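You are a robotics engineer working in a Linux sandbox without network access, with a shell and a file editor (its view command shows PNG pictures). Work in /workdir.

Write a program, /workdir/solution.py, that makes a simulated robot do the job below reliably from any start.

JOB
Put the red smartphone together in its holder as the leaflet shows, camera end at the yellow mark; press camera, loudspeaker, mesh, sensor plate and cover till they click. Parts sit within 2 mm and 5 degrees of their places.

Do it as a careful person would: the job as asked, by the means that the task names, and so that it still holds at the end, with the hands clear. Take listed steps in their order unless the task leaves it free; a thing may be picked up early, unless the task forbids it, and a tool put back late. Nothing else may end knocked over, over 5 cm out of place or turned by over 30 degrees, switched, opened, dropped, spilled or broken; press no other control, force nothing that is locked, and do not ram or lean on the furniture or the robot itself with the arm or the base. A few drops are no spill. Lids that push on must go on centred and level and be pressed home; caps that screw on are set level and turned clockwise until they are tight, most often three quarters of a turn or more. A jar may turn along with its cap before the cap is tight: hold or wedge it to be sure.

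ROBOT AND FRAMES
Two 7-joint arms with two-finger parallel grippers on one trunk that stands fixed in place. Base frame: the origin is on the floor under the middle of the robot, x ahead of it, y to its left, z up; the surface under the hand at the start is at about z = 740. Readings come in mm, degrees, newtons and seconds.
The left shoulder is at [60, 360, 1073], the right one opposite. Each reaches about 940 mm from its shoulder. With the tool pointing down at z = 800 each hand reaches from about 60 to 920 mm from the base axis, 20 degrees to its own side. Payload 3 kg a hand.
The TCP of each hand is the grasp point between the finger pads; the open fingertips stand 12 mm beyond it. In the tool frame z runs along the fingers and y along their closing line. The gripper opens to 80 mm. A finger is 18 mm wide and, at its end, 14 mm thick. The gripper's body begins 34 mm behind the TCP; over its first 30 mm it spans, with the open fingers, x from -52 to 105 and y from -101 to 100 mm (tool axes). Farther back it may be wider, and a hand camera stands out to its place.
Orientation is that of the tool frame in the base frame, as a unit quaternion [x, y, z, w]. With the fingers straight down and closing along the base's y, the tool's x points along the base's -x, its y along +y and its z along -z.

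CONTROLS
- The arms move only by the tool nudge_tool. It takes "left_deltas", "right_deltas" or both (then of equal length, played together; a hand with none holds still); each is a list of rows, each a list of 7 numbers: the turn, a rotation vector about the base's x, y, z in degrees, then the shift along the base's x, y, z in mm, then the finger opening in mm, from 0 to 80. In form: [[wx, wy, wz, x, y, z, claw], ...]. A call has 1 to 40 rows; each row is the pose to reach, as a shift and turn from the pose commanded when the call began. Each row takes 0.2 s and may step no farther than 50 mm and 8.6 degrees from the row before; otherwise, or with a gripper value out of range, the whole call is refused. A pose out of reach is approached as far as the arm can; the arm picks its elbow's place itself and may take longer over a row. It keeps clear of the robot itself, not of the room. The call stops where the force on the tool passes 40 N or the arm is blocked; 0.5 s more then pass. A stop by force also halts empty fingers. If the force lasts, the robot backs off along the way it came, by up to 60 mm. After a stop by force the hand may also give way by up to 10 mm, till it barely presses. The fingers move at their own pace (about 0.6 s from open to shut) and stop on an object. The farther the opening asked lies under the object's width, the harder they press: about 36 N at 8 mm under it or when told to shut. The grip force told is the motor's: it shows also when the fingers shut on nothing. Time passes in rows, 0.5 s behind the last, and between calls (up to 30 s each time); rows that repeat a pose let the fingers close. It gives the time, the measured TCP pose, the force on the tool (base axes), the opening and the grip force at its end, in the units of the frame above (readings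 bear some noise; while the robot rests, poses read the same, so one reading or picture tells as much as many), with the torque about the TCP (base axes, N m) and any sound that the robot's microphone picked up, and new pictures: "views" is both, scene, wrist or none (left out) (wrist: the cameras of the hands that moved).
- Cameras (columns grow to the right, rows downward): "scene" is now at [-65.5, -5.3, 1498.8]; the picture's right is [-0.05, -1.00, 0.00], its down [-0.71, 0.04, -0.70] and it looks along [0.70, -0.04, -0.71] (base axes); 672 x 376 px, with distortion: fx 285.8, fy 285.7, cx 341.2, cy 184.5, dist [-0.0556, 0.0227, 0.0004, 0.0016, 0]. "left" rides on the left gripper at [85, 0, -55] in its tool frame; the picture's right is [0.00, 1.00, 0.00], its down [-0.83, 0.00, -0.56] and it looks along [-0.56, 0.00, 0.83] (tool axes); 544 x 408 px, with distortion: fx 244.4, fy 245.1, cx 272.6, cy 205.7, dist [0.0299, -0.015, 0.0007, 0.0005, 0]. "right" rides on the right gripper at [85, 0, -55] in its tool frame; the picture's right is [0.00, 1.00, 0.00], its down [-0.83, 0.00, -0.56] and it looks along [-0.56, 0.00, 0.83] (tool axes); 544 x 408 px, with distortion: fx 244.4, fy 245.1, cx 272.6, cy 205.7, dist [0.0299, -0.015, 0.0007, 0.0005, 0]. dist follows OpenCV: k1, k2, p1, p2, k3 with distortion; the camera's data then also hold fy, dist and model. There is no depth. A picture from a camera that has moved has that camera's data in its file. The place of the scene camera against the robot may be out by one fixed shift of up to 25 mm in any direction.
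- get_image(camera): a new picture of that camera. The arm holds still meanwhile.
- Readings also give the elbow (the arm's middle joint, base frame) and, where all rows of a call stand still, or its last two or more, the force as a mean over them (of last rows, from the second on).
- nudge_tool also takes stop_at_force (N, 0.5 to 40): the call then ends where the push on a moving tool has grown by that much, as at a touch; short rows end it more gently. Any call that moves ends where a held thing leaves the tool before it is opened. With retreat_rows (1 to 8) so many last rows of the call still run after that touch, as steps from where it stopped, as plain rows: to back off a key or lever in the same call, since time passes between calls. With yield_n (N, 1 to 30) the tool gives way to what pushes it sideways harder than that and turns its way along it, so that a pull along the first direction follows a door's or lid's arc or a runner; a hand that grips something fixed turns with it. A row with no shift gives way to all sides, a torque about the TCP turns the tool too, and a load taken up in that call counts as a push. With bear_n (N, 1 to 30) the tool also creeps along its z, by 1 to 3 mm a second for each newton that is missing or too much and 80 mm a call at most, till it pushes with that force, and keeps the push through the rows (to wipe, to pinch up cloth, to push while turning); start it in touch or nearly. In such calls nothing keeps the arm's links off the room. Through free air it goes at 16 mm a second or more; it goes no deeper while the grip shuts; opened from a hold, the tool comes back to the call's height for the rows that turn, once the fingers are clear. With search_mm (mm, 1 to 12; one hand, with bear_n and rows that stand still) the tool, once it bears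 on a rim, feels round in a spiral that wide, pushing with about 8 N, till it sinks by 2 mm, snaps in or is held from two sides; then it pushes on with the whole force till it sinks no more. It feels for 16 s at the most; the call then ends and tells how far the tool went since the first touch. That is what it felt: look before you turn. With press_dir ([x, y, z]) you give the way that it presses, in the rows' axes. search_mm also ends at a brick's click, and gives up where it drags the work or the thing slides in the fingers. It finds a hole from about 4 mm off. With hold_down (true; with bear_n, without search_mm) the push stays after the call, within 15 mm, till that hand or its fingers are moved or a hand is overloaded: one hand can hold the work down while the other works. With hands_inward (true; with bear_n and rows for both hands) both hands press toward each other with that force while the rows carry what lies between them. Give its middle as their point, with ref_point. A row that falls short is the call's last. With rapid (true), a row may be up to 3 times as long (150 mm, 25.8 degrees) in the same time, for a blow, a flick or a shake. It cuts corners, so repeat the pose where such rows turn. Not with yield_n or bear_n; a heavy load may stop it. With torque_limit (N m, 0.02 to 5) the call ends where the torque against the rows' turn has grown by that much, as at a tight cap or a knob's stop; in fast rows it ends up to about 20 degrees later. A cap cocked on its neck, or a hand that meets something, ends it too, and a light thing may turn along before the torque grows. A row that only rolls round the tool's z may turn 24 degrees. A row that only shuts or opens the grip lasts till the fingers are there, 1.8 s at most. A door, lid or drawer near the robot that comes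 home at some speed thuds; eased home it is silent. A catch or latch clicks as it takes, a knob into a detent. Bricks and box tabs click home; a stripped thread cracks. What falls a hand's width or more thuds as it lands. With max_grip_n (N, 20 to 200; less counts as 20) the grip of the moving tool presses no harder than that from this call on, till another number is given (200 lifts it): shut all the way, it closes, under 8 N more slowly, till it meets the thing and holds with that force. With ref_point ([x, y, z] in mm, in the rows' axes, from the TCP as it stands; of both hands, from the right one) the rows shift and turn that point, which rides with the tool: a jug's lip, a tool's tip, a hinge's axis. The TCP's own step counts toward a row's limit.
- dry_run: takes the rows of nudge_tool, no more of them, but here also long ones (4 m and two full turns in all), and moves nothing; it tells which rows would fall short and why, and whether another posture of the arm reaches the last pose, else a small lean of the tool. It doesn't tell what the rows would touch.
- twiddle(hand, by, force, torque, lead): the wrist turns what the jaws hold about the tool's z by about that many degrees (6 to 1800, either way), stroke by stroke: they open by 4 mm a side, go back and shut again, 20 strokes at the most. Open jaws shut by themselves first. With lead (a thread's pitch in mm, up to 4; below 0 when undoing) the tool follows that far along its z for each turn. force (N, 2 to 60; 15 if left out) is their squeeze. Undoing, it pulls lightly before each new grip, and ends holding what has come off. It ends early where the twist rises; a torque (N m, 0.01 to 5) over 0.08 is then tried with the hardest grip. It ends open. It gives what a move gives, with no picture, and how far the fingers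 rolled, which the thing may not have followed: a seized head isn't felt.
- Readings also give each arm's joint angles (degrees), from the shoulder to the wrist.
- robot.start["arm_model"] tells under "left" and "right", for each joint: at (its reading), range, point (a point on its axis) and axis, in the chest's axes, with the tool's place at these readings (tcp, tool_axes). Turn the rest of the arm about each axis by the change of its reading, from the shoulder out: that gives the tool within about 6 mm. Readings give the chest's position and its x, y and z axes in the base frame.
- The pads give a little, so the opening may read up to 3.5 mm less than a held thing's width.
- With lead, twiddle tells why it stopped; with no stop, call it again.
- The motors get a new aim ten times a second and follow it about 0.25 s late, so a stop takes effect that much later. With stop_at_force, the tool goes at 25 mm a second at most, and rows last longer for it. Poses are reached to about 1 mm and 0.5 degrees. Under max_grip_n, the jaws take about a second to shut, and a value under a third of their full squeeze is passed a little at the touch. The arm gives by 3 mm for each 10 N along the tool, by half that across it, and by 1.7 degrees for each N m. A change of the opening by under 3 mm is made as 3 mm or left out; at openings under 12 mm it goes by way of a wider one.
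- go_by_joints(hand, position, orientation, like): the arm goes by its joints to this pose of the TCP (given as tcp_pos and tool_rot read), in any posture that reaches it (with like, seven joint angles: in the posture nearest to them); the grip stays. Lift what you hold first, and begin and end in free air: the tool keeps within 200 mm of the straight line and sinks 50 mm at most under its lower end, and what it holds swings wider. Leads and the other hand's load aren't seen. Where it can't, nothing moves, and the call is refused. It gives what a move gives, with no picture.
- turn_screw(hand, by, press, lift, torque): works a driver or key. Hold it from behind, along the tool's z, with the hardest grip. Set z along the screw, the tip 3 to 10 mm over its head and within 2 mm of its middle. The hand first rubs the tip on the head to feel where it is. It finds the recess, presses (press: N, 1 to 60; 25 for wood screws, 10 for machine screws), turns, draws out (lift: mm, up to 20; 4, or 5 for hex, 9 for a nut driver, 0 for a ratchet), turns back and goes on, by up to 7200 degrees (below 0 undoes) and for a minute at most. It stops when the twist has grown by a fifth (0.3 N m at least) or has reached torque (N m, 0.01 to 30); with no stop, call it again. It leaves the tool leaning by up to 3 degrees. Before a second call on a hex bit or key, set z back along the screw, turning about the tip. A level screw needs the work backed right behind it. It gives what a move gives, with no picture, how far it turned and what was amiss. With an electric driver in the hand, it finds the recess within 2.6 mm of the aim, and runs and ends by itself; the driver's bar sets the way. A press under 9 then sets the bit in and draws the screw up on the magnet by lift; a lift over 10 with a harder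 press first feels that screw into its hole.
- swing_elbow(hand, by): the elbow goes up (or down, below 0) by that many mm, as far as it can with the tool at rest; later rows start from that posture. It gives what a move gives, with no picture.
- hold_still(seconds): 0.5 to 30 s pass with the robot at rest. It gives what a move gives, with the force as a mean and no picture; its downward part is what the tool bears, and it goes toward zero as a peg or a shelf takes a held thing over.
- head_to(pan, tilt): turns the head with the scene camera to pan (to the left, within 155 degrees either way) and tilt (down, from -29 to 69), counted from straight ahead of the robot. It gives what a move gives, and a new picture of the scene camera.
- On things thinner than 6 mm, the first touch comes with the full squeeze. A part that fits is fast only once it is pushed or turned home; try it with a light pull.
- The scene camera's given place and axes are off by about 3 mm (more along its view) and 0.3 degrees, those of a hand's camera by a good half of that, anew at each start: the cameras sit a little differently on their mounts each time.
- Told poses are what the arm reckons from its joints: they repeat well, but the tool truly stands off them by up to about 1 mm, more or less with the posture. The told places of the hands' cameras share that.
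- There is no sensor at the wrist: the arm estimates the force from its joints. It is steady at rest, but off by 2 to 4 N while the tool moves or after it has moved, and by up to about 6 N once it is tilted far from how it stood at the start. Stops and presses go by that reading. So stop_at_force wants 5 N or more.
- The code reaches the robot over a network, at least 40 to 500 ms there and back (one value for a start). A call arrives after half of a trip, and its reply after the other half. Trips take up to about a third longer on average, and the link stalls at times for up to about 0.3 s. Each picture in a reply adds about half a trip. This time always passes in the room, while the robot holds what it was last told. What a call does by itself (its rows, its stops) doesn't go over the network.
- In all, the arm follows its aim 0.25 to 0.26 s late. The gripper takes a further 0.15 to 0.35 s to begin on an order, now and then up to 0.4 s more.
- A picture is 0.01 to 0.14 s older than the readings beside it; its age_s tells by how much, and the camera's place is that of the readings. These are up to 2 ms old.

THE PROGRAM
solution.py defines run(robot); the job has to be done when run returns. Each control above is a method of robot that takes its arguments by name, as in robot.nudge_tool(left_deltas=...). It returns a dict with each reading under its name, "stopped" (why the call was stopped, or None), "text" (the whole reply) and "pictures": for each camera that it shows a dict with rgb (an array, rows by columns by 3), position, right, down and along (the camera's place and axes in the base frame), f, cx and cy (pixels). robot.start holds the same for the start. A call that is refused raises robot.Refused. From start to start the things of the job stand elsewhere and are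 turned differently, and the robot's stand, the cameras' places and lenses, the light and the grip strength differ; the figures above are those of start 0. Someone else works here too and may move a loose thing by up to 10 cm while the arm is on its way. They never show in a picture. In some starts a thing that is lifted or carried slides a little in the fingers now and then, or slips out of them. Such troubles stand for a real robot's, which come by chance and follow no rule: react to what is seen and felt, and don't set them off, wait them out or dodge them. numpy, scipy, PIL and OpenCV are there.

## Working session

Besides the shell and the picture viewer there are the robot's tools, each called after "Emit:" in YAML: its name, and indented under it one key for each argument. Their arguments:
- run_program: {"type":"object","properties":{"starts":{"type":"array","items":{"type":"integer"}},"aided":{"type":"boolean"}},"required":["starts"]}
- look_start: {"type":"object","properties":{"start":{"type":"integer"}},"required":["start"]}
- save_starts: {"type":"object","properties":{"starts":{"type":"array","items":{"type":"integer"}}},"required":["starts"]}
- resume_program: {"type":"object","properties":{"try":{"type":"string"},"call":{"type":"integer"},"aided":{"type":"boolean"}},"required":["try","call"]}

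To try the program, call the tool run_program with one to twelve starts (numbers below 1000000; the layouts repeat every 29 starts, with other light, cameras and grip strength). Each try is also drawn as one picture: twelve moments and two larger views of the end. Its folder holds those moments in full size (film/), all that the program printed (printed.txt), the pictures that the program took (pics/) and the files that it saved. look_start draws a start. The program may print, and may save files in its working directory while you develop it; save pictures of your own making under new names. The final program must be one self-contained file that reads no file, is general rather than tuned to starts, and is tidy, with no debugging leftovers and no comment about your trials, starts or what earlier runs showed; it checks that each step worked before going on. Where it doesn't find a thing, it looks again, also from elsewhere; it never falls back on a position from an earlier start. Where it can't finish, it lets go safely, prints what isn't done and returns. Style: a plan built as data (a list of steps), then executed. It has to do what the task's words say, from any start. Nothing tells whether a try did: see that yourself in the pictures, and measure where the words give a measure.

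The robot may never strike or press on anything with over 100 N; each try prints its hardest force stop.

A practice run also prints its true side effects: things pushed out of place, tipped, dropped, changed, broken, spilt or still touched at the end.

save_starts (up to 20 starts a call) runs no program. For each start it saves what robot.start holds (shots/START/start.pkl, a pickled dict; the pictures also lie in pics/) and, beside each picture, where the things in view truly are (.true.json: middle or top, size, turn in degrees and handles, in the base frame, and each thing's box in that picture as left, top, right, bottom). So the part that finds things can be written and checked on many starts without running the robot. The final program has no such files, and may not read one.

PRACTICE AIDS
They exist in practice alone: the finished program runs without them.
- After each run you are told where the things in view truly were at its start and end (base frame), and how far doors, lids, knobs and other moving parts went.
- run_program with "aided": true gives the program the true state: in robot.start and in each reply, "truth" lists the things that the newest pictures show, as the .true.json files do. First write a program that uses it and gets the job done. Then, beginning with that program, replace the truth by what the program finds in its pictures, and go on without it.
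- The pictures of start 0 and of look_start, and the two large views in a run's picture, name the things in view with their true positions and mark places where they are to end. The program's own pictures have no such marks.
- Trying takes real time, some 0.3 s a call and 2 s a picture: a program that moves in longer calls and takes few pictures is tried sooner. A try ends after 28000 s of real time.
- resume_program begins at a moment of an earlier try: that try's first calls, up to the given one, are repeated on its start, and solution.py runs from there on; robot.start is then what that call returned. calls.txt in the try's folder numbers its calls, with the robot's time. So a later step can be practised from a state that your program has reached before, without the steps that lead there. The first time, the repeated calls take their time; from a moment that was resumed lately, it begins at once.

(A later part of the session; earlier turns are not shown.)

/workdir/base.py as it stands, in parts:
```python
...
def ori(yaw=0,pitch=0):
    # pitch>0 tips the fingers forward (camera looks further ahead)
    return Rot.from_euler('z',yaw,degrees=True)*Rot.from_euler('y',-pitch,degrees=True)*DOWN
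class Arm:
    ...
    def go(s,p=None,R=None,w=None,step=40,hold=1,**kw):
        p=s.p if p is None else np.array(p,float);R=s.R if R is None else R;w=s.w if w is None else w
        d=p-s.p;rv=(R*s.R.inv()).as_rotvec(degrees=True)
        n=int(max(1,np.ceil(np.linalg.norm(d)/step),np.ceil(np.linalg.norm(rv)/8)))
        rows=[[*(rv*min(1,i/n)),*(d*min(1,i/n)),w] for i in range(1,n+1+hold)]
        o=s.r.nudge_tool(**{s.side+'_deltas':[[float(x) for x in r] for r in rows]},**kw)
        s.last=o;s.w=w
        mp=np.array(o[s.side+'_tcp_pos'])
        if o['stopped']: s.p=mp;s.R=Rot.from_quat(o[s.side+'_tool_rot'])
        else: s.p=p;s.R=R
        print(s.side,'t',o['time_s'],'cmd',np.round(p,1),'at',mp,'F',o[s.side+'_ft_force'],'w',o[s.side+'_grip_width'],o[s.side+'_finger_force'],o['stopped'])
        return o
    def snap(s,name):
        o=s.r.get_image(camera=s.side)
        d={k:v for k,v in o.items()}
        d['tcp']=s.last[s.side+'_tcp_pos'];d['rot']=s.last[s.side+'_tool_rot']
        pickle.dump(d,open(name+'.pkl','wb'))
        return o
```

```bash
cd /workdir; ls runs/004_start0 runs/004_start0/pics | tr '\n' ' '; grep -n -i -A25 "^left t 6.4\|^left t 3\|^left t 4" runs/004_start0/printed.txt | cut -c1-300 | head -50; sed -n 1,12p runs/004_start0/calls.txt | cut -c1-300
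```

```text
runs/004_start0: bat.pkl board.pkl calls.txt cam.pkl cover0.pkl ear.pkl film film.png frame0.pkl frame1.pkl frame2.pkl holder0.pkl holder1.pkl holder2.pkl leaf0.pkl leaf1.pkl leaf2.pkl leaf3.pkl leaf4.pkl leaf5.pkl leaf6.pkl mat0.pkl mesh.pkl motor.pkl pics plate.pkl port.pkl printed.txt solution.py spk.pkl  runs/004_start0/pics: 000_left.json 000_left.png 000_right.json 000_right.png 000_scene.json 000_scene.png 003_left.json 003_left.png 006_left.json 006_left.png 008_left.json 008_left.png 010_left.json 010_left.png 012_left.json 012_left.png 015_left.json 015_left.png 017_left.json 017_left.png 021_left.json 021_left.png 023_left.json 023_left.png 025_left.json 025_left.png 027_left.json 027_left.png 030_left.json 030_left.png 032_left.json 032_left.png 034_left.json 034_left.png 038_right.json 038_right.png 040_right.json 040_right.png 043_right.json 043_right.png 045_right.json 045_right.png 047_right.json 047_right.png 049_right.json 049_right.png 052_right.json 052_right.png 054_right.json 054_right.png 056_right.json 056_right.png 058_right.json 058_right.png 3:left t 3.4 cmd [ 800.   20. 1000.] at [799.7  20.  999.6] F [0.2, 0.7, -0.1] w 80.0 0.1 None
4-time_s: 3.4
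5-left_tcp_pos: [799.7, 20.0, 999.6]
6-left_tool_rot: [0.001, 0.966, 0.0, 0.259]
7-left_ft_force: [0.2, 0.7, -0.1]
8-left_torque: [-0.25, -0.04, -0.12]
9-left_grip_width: 80.0
10-left_finger_force: 0.1
11-left_joint angles: [26.5, 40.5, -0.8, 78.6, -21.3, 35.4, 40.6]
12-left_elbow: [300.2, 241.0, 1260.1]
13-right_tcp_pos: [549.9, -399.7, 1050.1]
14-right_tool_rot: [0.0, 1.0, 0.0, -0.001]
15-right_ft_force: [0.6, 0.9, 0.1]
16-right_torque: [-0.09, 0.24, 0.03]
17-right_grip_width: 80.0
18-right_finger_force: 0.0
19-right_joint angles: [1.4, -8.2, -5.8, 131.2, -1.0, 57.0, -3.9]
20-right_elbow: [97.0, -367.9, 1396.9]
21-left joints allow a turn about the tool's z of: [260.0, -110.0]
22-chest position: [-0.1, 0.0, 1073.1]
23-chest axes: [[1.0, -0.0001, 0.0], [0.0001, 1.0, 0.0], [0.0, 0.0, 1.0]]
24-head pan, tilt: [-3.1, 45.3]
25-['stopped', 'text', 'time_s', 'left_tcp_pos', 'left_tool_rot', 'left_ft_force', 'left_torque', 'left_grip_width', 'left_finger_force', 'left_joint angles', 'left_elbow', 'right_tcp_pos', 'right_tool_rot', 'right_ft_force', 'right_torque', 'right_grip_width', 'right_finger_force', 'right_joint ang
26-taken ['stopped', 'text', 'taken', 'truth', 'pictures']
27:left t 6.4 cmd [ 900.  100. 1010.] at [ 898.   100.3 1009.6] F [-0.6, -1.0, -1.3] w 80.0 0.1 None
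28-left t 7.2 cmd [ 900.  -20. 1010.] at [ 897.9  100.4 1009.4] F [-0.7, -1.0, -1.4] w 80.0 0.3 None
29-left t 8.3 cmd [ 900. -140. 1010.] at [ 896.3   95.  1009.3] F [0.3, -2.1, -1.4] w 80.0 0.0 None
30-left t 10.1 cmd [ 860. -140.  900.] at [856.9  96.1 899.7] F [1.8, -0.4, 0.6] w 80.0 0.0 None
31-left t 11.5 cmd [860. -20. 900.] at [857.  216.1 899.4] F [-0.5, 0.0, 0.4] w 80.0 0.1 None
32-left t 13.1 cmd [860. 100. 900.] at [857.2 335.8 900. ] F [-0.3, 0.2, 0.1] w 80.0 0.1 None
33-left t 14.9 cmd [700. 100. 950.] at [696.2 335.7 949.6] F [0.8, 0.4, -1.9] w 80.0 0.2 None
34-left t 16.8 cmd [760. -20. 860.] at [757.2 215.1 859.5] F [0.9, 0.3, 0.3] w 80.0 0.1 None
35-left t 18.1 cmd [730. -20. 800.] at [727.  215.5 799.5] F [-0.2, -1.6, -0.4] w 80.0 0.0 None
36-left t 19.3 cmd [780. -20. 800.] at [776.9 215.5 799.2] F [1.0, -0.2, 0.0] w 80.0 0.2 None
37-left t 21.5 cmd [814. 185. 850.] at [811.  421.1 849.6] F [0.8, -0.2, -0.5] w 80.0 0.1 None
38-left t 22.7 cmd [830. 185. 790.] at [826.7 420.4 789.4] F [1.8, -1.0, -0.1] w 80.0 0.0 None
39-left t 23.7 cmd [790. 185. 790.] at [786.3 421.1 789.5] F [0.9, 0.1, -0.7] w 80.0 0.0 None
40-left t 25.8 cmd [630.  78. 850.] at [627.1 313.6 849.9] F [1.9, -0.1, 0.1] w 80.0 0.1 None
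41-left t 28.1 cmd [ 600.  300. 1000.] at [596.9 535.9 999.7] F [0.2, -0.2, 0.1] w 80.0 0.1 None
42-right t 31.1 cmd [ 680. -214.  900.] at [ 679.6 -214.7  899.4] F [2.3, 0.2, -2.1] w 80.0 0.0 None
43-right t 32.9 cmd [ 801. -255.  775.] at [ 800.6 -256.1  775.3] F [0.7, 0.0, -2.1] w 80.0 0.0 None
44-right t 34.9 cmd [ 747. -255.  775.] at [ 747.4 -255.3  775.3] F [0.5, 0.1, -0.7] w 80.0 0.2 None
45-right t 36.1 cmd [ 695. -254.  775.] at [ 694.8 -253.6  774.4] F [1.5, -0.1, -1.0] w 80.0 0.1 None
46-right t 37.3 cmd [ 643. -254.  775.] at [ 643.4 -253.8  774.8] F [0.1, 1.7, 0.0] w 80.0 0.1 None
47-right t 38.6 cmd [ 593. -254.  775.] at [ 593.3 -253.8  774.9] F [-0.6, 1.2, -0.1] w 80.0 0.0 None
48-right t 40.1 cmd [ 599. -172.  775.] at [ 599.4 -171.9  774.8] F [0.0, -0.5, -0.7] w 80.0 0.1 None
49-right t 41.4 cmd [ 655. -172.  775.] at [ 654.8 -171.8  774.2] F [-0.6, 0.4, -2.6] w 80.0 0.1 None
50-right t 42.6 cmd [ 711. -172.  775.] at [ 711.  -172.5  774.5] F [-0.7, 1.7, 0.3] w 80.0 0.0 None
51-right t 43.9 cmd [ 785. -173.  775.] at [ 785.  -172.8  775. ] F [-0.6, 0.8, -2.6] w 80.0 0.1 None
52-right t 46.3 cmd [ 600. -300. 1000.] at [ 600.1 -300.6 1000.1] F [-0.5, 1.2, -0.3] w 80.0 0.1 None
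1 1.3 s nudge_tool
2 3.4 s nudge_tool
3 3.5 s get_image
4 6.4 s nudge_tool
5 6.4 s get_image
6 7.2 s nudge_tool
7 7.2 s get_image
8 8.3 s nudge_tool
9 8.4 s get_image
10 10.1 s nudge_tool
11 10.1 s get_image
12 11.5 s nudge_tool
```

View /workdir/runs/004_start0/film.png

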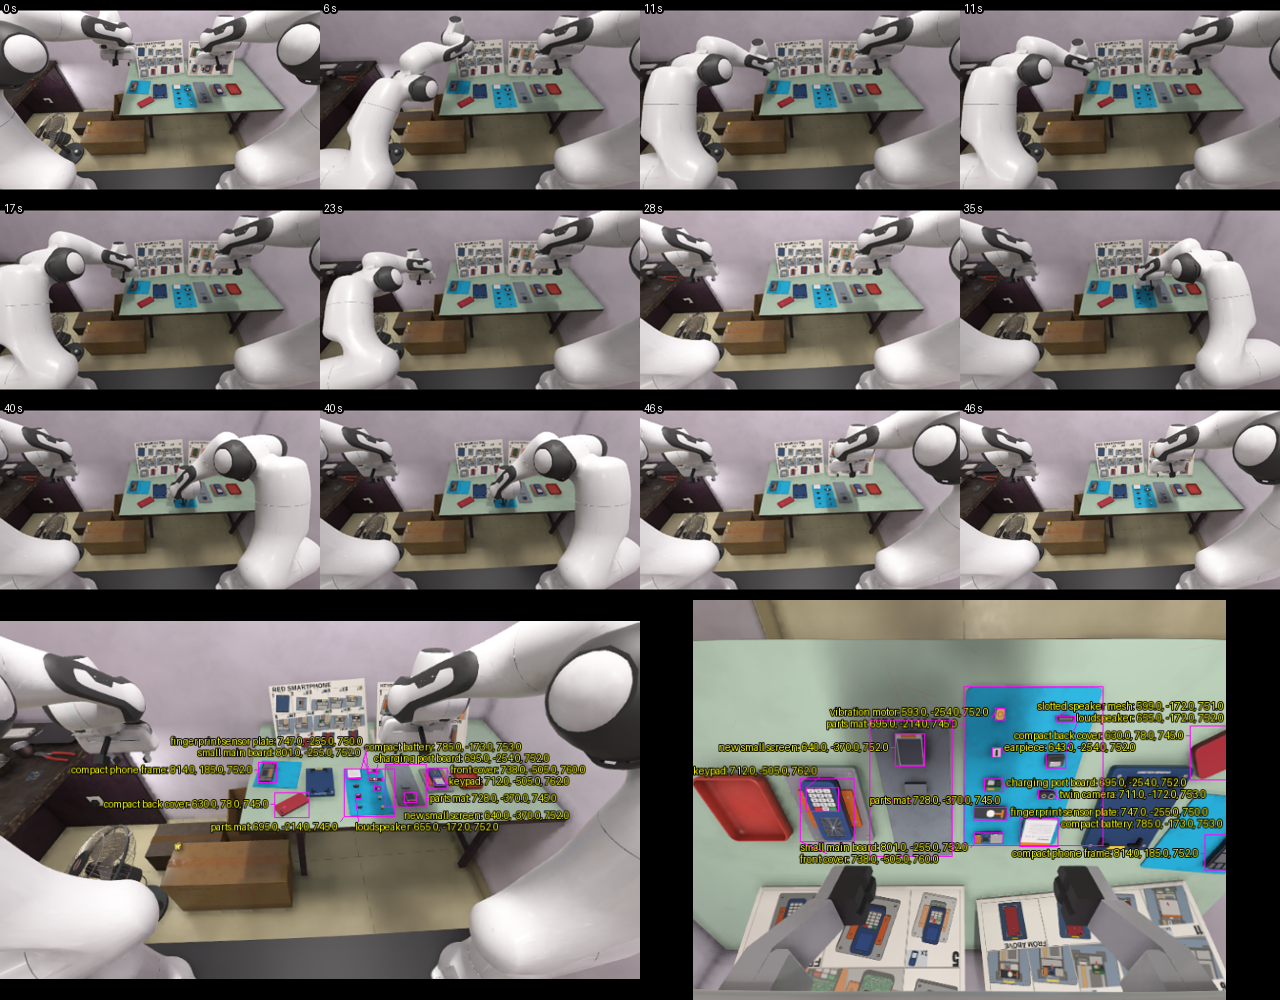

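```bash
cd /workdir; cat > show.py <<'E'
import sys,pickle,cv2,numpy as np
# show.py out scale cols dir names...
out,sc,cols,d=sys.argv[1],float(sys.argv[2]),int(sys.argv[3]),sys.argv[4]
ims=[]
for n in sys.argv[5:]:
    crop=None
    if ':' in n: n,c=n.split(':');crop=[int(x) for x in c.split(',')]
    if n.endswith('.png'): im=cv2.imread(f'{d}/{n}')
    else:
        o=pickle.load(open(f'{d}/{n}.pkl','rb'));im=list(o['pictures'].values())[0]['rgb'][...,::-1]
    im=im[::-1,::-1]
    if crop: im=im[crop[1]:crop[3],crop[0]:crop[2]]
    im=cv2.resize(im,None,fx=sc,fy=sc,interpolation=cv2.INTER_CUBIC).copy()
    cv2.putText(im,n,(3,16),0,.6,(0,0,255),2);ims.append(im)
while len(ims)%cols: ims.append(ims[0]*0)
cv2.imwrite(out,np.vstack([np.hstack(ims[i:i+cols]) for i in range(0,len(ims),cols)]))
E
python3 show.py m.png 1.6 2 runs/004_start0 leaf0 leaf1 leaf4 mat0;  python3 show.py m2.png 3 3 runs/004_start0 $(for n in board plate port ear motor mesh spk cam bat; do echo $n:190,105,354,245; done)
```

```text
(no output)
```

View /workdir/m.png

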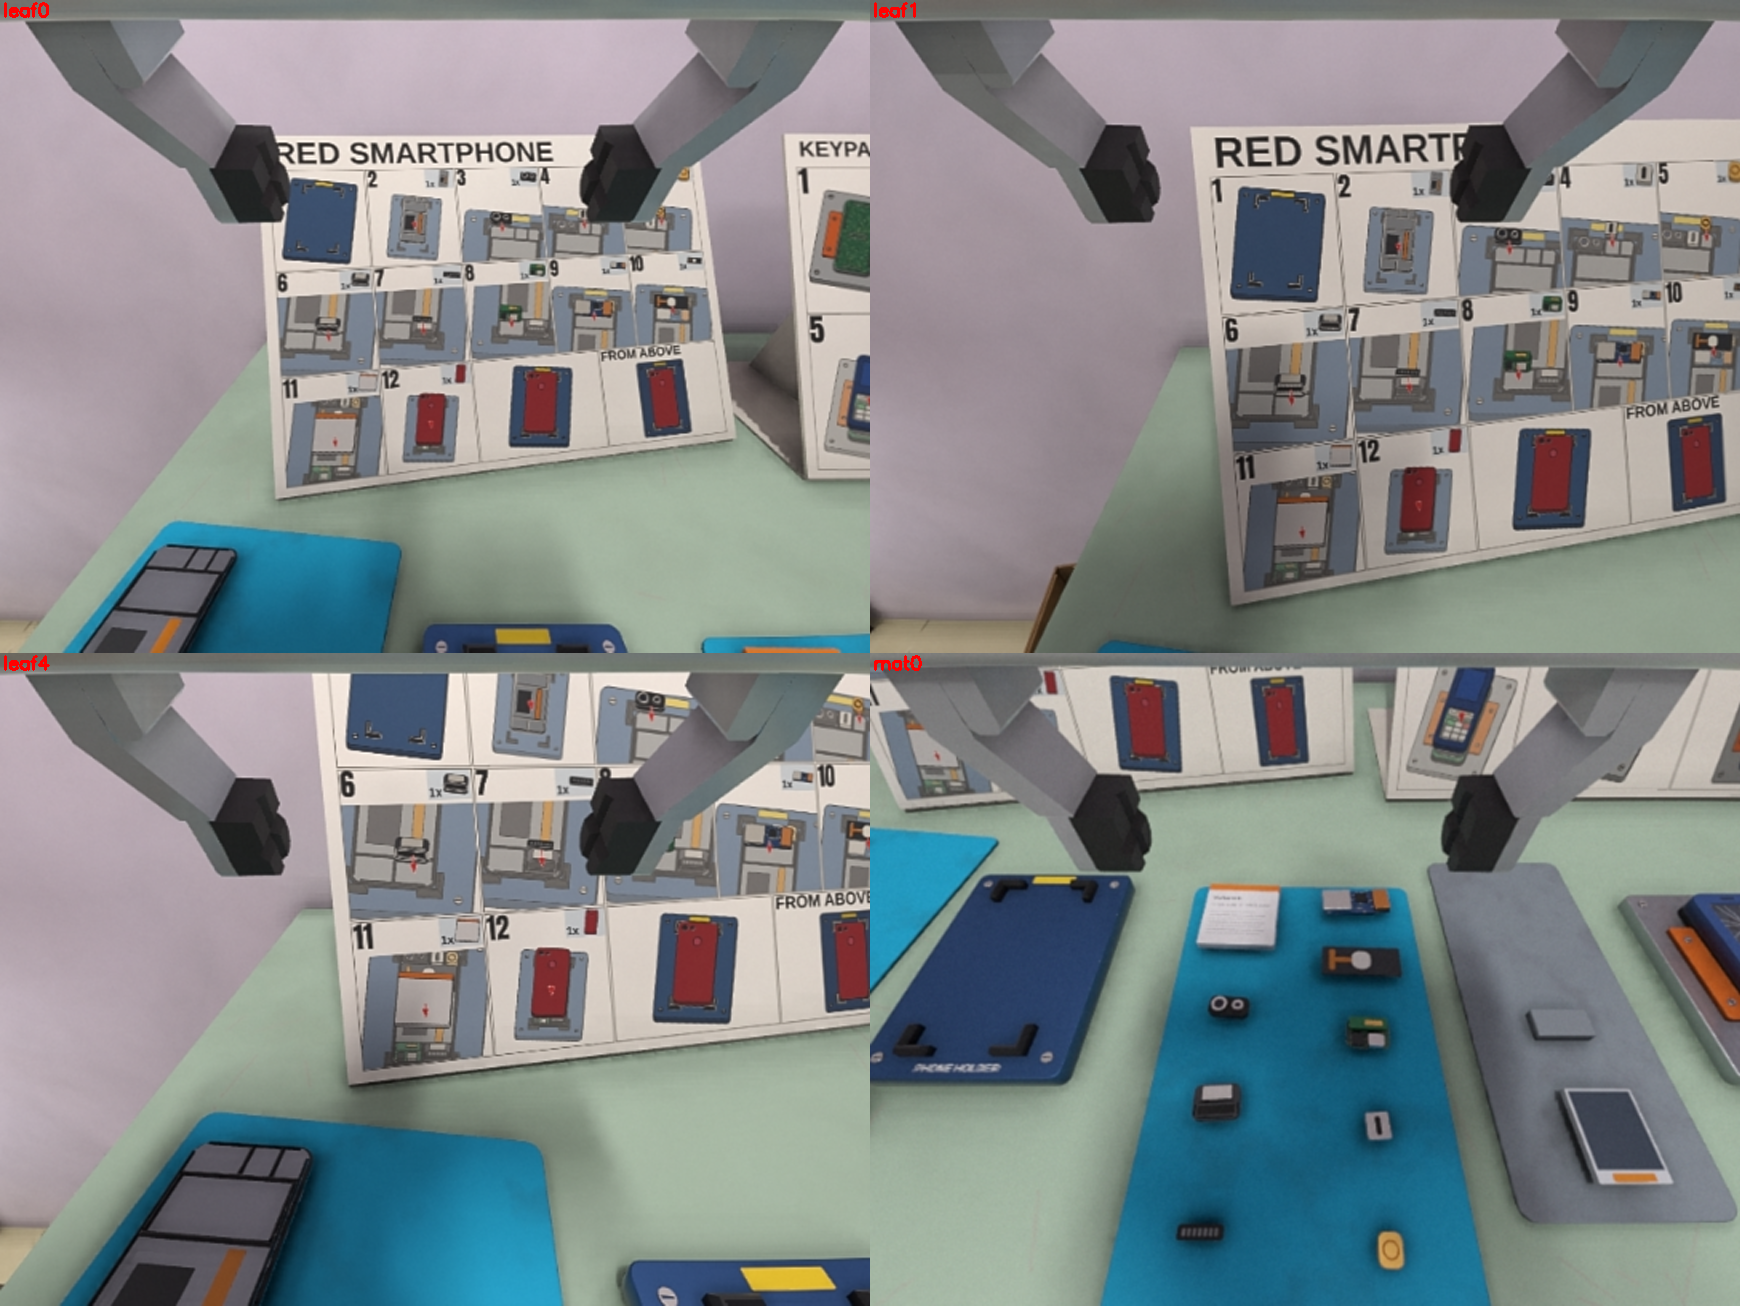

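View /workdir/m2.png

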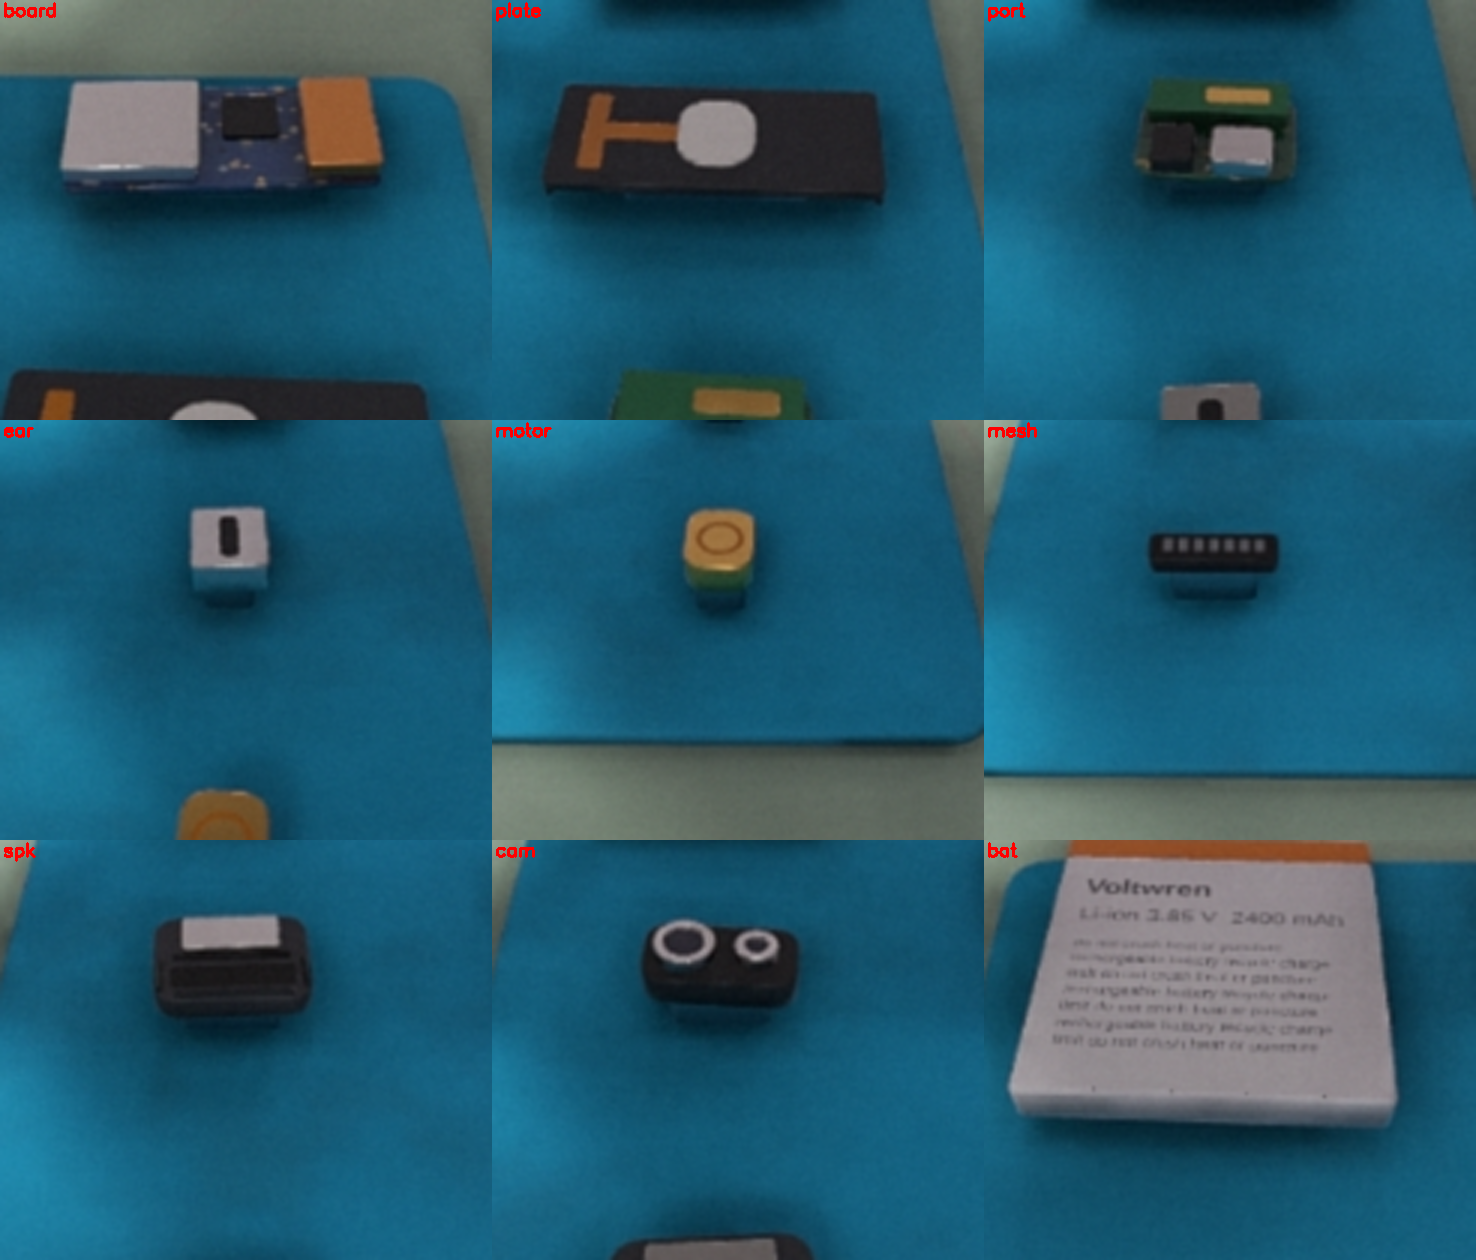

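```bash
cd /workdir; cat > geo.py <<'E'
import pickle,cv2,numpy as np
def load(f):
    o=pickle.load(open(f,'rb'));return list(o['pictures'].values())[0]
def K(p): return np.array([[p['f'],0,p['cx']],[0,p['fy'],p['cy']],[0,0,1]])
def ray(p,u,v):
    n=cv2.undistortPoints(np.array([[[u,v]]],float),K(p),np.array(p['dist']))[0,0]
    return n[0]*p['right']+n[1]*p['down']+p['along']
def hit(p,u,v,z):
    r=ray(p,u,v);return p['position']+r*(z-p['position'][2])/r[2]
def proj(p,X):
    X=np.asarray(X,float)-p['position'];x=X@p['right'];y=X@p['down'];z=X@p['along'];x=x/z;y=y/z
    k1,k2,p1,p2,k3=p['dist'];r2=x*x+y*y;d=1+k1*r2+k2*r2*r2+k3*r2**3
    return np.stack([p['cx']+p['f']*(x*d+2*p1*x*y+p2*(r2+2*x*x)),p['cy']+p['fy']*(y*d+p1*(r2+2*y*y)+2*p2*x*y)],-1)
def tri(obs):
    A=np.zeros((3,3));b=np.zeros(3)
    for p,u,v in obs:
        r=ray(p,u,v);r/=np.linalg.norm(r);M=np.eye(3)-np.outer(r,r);A+=M;b+=M@p['position']
    return np.linalg.solve(A,b)
def ortho(p,c,yaw,z,w,h,s):
    # top view, +x (turned by yaw) is up, +y is left
    a=np.radians(yaw);ex=np.array([np.cos(a),np.sin(a),0]);ey=np.array([-np.sin(a),np.cos(a),0])
    U,V=np.meshgrid((np.arange(int(w*s))+.5)/s-w/2,(np.arange(int(h*s))+.5)/s-h/2)
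    X=np.array([c[0],c[1],z])-V[...,None]*ex-U[...,None]*ey
    uv=proj(p,X).astype(np.float32)
    return cv2.remap(p['rgb'],uv[...,0],uv[...,1],cv2.INTER_CUBIC)
E
python3 -c "
from geo import *
f=lambda x,y:(543.5-x/1.6,407.5-y/1.6)
a=load('runs/004_start0/leaf0.pkl');b=load('runs/004_start0/leaf1.pkl');m=load('runs/004_start0/mat0.pkl')
print(hit(a,*f(277,498),740),hit(a,*f(735,438),740),tri([(a,*f(277,498)),(b,*f(1232-870,603))]),tri([(a,*f(321,185)),(b,*f(1284-870,194))]))
print(hit(m,*f(1054-870,880-653),752),hit(m,*f(958-870,1067-653),752),tri([(m,*f(1054-870,880-653)),(a,*f(523,636))]))
"
```

```text
[923.51113431 145.71626855 740.        ] [ 992.2302103  -269.71745973  740.        ] [922.92442265 145.59792076 740.53003427] [1044.47511231  112.85035333  966.31744358]
[817.42189966 -30.01943592 752.        ] [673.13807085 -30.52067029 752.        ] [820.19554977 -29.3184827  751.22937852]
```

```bash
cd /workdir; python3 - <<'E'
s=open('base.py').read()
s=s.replace("if o['stopped']: s.p=mp","if o['stopped'] or np.linalg.norm(mp-p)>2.5: print('   !!',[l for l in o['text'].split('\\n') if not l.startswith(('left','right','chest','head','time'))]);s.p=mp")
s+='''
def lookat(T,d,yaw,pitch):
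    R=ori(yaw,pitch);c=np.array(T,float)-d*R.apply([-0.56,0,0.83])
    return c-R.apply([85,0,-55]),R
'''
open('base.py','w').write(s)
E
cat base.py > solution.py; cat >> solution.py <<'E'
def run(robot):
    L=Arm(robot,'left');Rr=Arm(robot,'right')
    Rr.go([550,-400,1050])
    # frame
    L.go([814,185,850],ori());L.snap('frame0')
    L.go([814,185,775],ori());L.snap('frame1')
    L.go([830,185,780],ori(0,10));L.snap('frame2')
    L.go([775,185,775],ori());L.snap('frame3')
    L.go([790,185,790],ori(0,-20));L.snap('frame4')
    L.go([790,185,790],ori(-90,0));L.snap('frame5')
    L.go([825,185,775],ori(-90,0));L.snap('frame6')
    L.go([814,195,780],ori(-90,15));L.snap('frame7')
    L.go([630,78,850],ori());L.snap('cover0')
    L.go([630,78,775],ori(-55));L.snap('cover1')
    L.go([630,78,775],ori(35));L.snap('cover2')
    L.go([630,78,900],ori())
    for w in (60,40,20,10,0):
        L.go(w=w,hold=4);L.snap(f'fing{w}')
    L.go(w=80,hold=4)
    L.go([850,60,960],ori(0,50))
    L.go([915,60,960],ori(0,55));L.snap('leaf0')
    L.go([905,60,900],ori(0,45));L.snap('leaf1')
    L.go([700,250,1000],ori(0,0))
    L.go([600,300,1000],ori(0,0))
    Rr.go([740,-30,860],ori());Rr.snap('holder0')
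    Rr.go([700,-30,785],ori());Rr.snap('holder1')
    Rr.go([750,-30,785],ori());Rr.snap('holder2')
    Rr.go([805,-30,785],ori(0,10));Rr.snap('holder3')
    Rr.go([750,-30,785],ori(60,0));Rr.snap('holder4')
    Rr.go([700,-30,785],ori(90,0));Rr.snap('holder5')
    Rr.go([750,-30,785],ori(90,0));Rr.snap('holder6')
    o=robot.dry_run(right_deltas=[[0,0,0,x,0,-20,80] for x in range(0,80,4)]);print(o)
    Rr.go([750,-100,900],ori(0,20))
    Rr.go([900,-120,960],ori(0,50))
    Rr.go([960,-120,960],ori(0,55));Rr.snap('leaf2')
    Rr.go([965,-190,960],ori(0,55));Rr.snap('leaf3')
    Rr.go([945,-150,900],ori(0,45));Rr.snap('leaf4')
    Rr.go([925,-40,930],ori(10,55));Rr.snap('leaf5')
    Rr.go([750,-200,1000],ori(0,20))
    Rr.go([600,-300,1000],ori())
E
```

```text
(no output)
```

Emit:
run_program:
  starts: [0]
  aided: true

```text
start 0: the program ran to its end; ended at 72 s after 69 calls; force stops 0; side effects: none; picture: runs/005_start0/film.png
truly, at the start (base frame, mm): compact phone frame middle [814.0, 185.0, 752.0], turned -95.0 degrees; earpiece middle [643.0, -254.0, 752.0], turned -87.0 degrees; vibration motor middle [593.0, -254.0, 752.0], turned -93.0 degrees; charging port board middle [695.0, -254.0, 752.0], turned -93.0 degrees; small main board middle [801.0, -255.0, 752.0], turned -88.0 degrees; compact battery middle [785.0, -173.0, 753.0], turned -92.0 degrees; twin camera middle [711.0, -172.0, 753.0], turned -94.0 degrees; loudspeaker middle [655.0, -172.0, 752.0], turned -87.0 degrees; slotted speaker mesh middle [599.0, -172.0, 751.0], turned -90.0 degrees; fingerprint sensor plate middle [747.0, -255.0, 750.0], turned -92.0 degrees; compact back cover middle [630.0, 78.0, 745.0], turned 35.0 degrees; new small screen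 middle [640.0, -370.0, 752.0], turned -90.0 degrees; parts mat middle [728.0, -370.0, 745.0], turned -90.0 degrees; parts mat middle [695.0, -214.0, 745.0], turned -90.0 degrees; keypad middle [712.0, -505.0, 762.0], turned -90.0 degrees; front cover middle [738.0, -505.0, 760.0], turned -90.0 degrees
truly, at the end (base frame, mm): compact phone frame middle [814.0, 185.0, 752.0], turned -95.0 degrees; earpiece middle [643.0, -254.0, 752.0], turned -87.0 degrees; vibration motor middle [593.0, -254.0, 752.0], turned -93.0 degrees; charging port board middle [695.0, -254.0, 752.0], turned -93.0 degrees; small main board middle [801.0, -255.0, 752.0], turned -88.0 degrees; compact battery middle [785.0, -173.0, 753.0], turned -92.0 degrees; twin camera middle [711.0, -172.0, 753.0], turned -94.0 degrees; loudspeaker middle [655.0, -172.0, 752.0], turned -87.0 degrees; slotted speaker mesh middle [599.0, -172.0, 751.0], turned -90.0 degrees; fingerprint sensor plate middle [747.0, -255.0, 750.0], turned -92.0 degrees; compact back cover middle [630.0, 78.0, 745.0], turned 35.0 degrees; new small screen middle [640.0, -370.0, 752.0], turned -90.0 degrees; parts mat middle [695.0, -214.0, 745.0], turned -90.0 degrees; parts mat middle [728.0, -370.0, 745.0], turned -90.0 degrees; keypad middle [712.0, -505.0, 762.0], turned -90.0 degrees; front cover middle [738.0, -505.0, 760.0], turned -90.0 degrees
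ntre': [814.0, 185.0, 752.0], 'size': [58.0, 124.0, 5.0], 'yaw': -95.0, 'tilt': 0, 'foot_top_z': [750.0, 755.0]}, {'name': 'charging port board', 'centre': [695.0, -254.0, 752.0], 'size': [25.0, 18.0, 4.0], 'yaw': -93.0, 'tilt': 0, 'foot_top_z': [750.0, 754.0]}, {'name': 'small main board', 'centre': [801.0, -255.0, 752.0], 'size': [48.0, 22.0, 4.0], 'yaw': -88.0, 'tilt': 0, 'foot_top_z': [750.0, 754.0]}, {'name': 'compact battery', 'centre': [785.0, -173.0, 753.0], 'size': [51.0, 56.0, 6.0], 'yaw': -92.0, 'tilt': 0, 'foot_top_z': [750.0, 756.0]}, {'name': 'loudspeaker', 'centre': [655.0, -172.0, 752.0], 'size': [24.0, 18.0, 5.0], 'yaw': -87.0, 'tilt': 0, 'foot_top_z': [750.0, 755.0]}, {'name': 'fingerprint sensor plate', 'centre': [747.0, -255.0, 750.0], 'size': [51.0, 22.0, 5.0], 'yaw': -92.0, 'tilt': 0, 'foot_top_z': [748.0, 753.0]}, {'name': 'compact back cover', 'centre': [630.0, 78.0, 745.0], 'size': [58.0, 124.0, 10.0], 'yaw': 35.0, 'tilt': 0, 'foot_top_z': [740.0, 750.0]}, {'name': 'parts mat', 'centre': [695.0, -214.0, 745.0], 'size': [164.0, 260.0, 10.0], 'yaw': -90.0, 'tilt': 0, 'foot_top_z': [740.0, 750.0]}, {'name': 'parts mat', 'centre': [809.0, 141.0, 745.0], 'size': [180.0, 170.0, 10.0], 'yaw': -97.0, 'tilt': 0, 'foot_top_z': [740.0, 750.0]}, {'name': 'leaflet', 'centre': [1049.0, -45.0, 873.0], 'size': [420.0, 193.0, 265.0], 'yaw': -81.0, 'tilt': 0, 'foot_top_z': [740.0, 1005.0]}, {'name': 'parts mat', 'centre': [728.0, -370.0, 745.0], 'size': [104.0, 250.0, 10.0], 'yaw': -90.0, 'tilt': 0, 'foot_top_z': [740.0, 750.0]}, {'name': 'new small screen', 'centre': [640.0, -370.0, 752.0], 'size': [34.0, 44.0, 4.0], 'yaw': -90.0, 'tilt': 0, 'foot_top_z': [750.0, 754.0]}], 'pictures': {}}
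right t 60.5 cmd [ 750. -100.  900.] at [750.1 -99.9 900.4] F [1.1, 0.4, -1.5] w 80.0 0.1 None
right t 62.3 cmd [ 900. -120.  960.] at [ 899.9 -119.8  959.4] F [0.6, 1.4, 0.4] w 80.0 0.0 None
right t 63.7 cmd [ 960. -120.  960.] at [ 959.6 -119.9  960. ] F [1.8, 1.7, 0.4] w 80.0 0.1 None
right t 65.1 cmd [ 965. -190.  960.] at [ 964.7 -189.5  959.7] F [2.2, 1.5, 0.0] w 80.0 0.0 None
right t 66.3 cmd [ 945. -150.  900.] at [ 944.6 -149.7  899.8] F [0.1, -0.4, -0.5] w 80.0 0.2 None
right t 67.7 cmd [925. -40. 930.] at [925.1 -39.8 930.2] F [1.4, 1.2, -1.0] w 80.0 0.2 None
right t 70.0 cmd [ 750. -200. 1000.] at [ 749.7 -200.5  999.8] F [-0.4, 1.8, -1.2] w 80.0 0.0 None
right t 71.8 cmd [ 600. -300. 1000.] at [ 599.7 -299.8 1000.5] F [0.6, 0.0, -1.5] w 80.0 0.1 None
```

```bash
cd /workdir; R=runs/005_start0; grep -B0 -A1 '!!' $R/printed.txt | cut -c1-250; grep "^{'stopped" $R/printed.txt | cut -c1-700; python3 show.py m.png 1.7 2 $R leaf0 leaf2 leaf3 leaf5;  python3 show.py m2.png 1.5 2 $R frame1 frame3 frame6 cover1 holder2 holder6
```

```text
   !! []
left t 8.6 cmd [790. 185. 790.] at [786.9 184.8 786.6] F [0.9, -0.5, -0.1] w 80.0 0.0 None
{'stopped': None, 'text': 'right hand would fall short: row 12, 13, 14, 15, 16, 17, 18, 19, 20 (row 12: the arm is stretched; short by 5.0 mm and 0.0 degrees; no clear posture reaches the last pose from here)', 'right hand would fall short': 'row 12, 13, 14, 15, 16, 17, 18, 19, 20 (row 12: the arm is stretched; short by 5.0 mm and 0.0 degrees; no clear posture reaches the last pose from here)', 'truth': [{'name': 'compact phone frame', 'centre': [814.0, 185.0, 752.0], 'size': [58.0, 124.0, 5.0], 'yaw': -95.0, 'tilt': 0, 'foot_top_z': [750.0, 755.0]}, {'name': 'charging port board', 'centre': [695.0, -254.0, 752.0], 'size': [25.0, 18.0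, 4.0], 'yaw': -93.0, 'tilt': 0, 'foot_top_z': [750.0, 754
```

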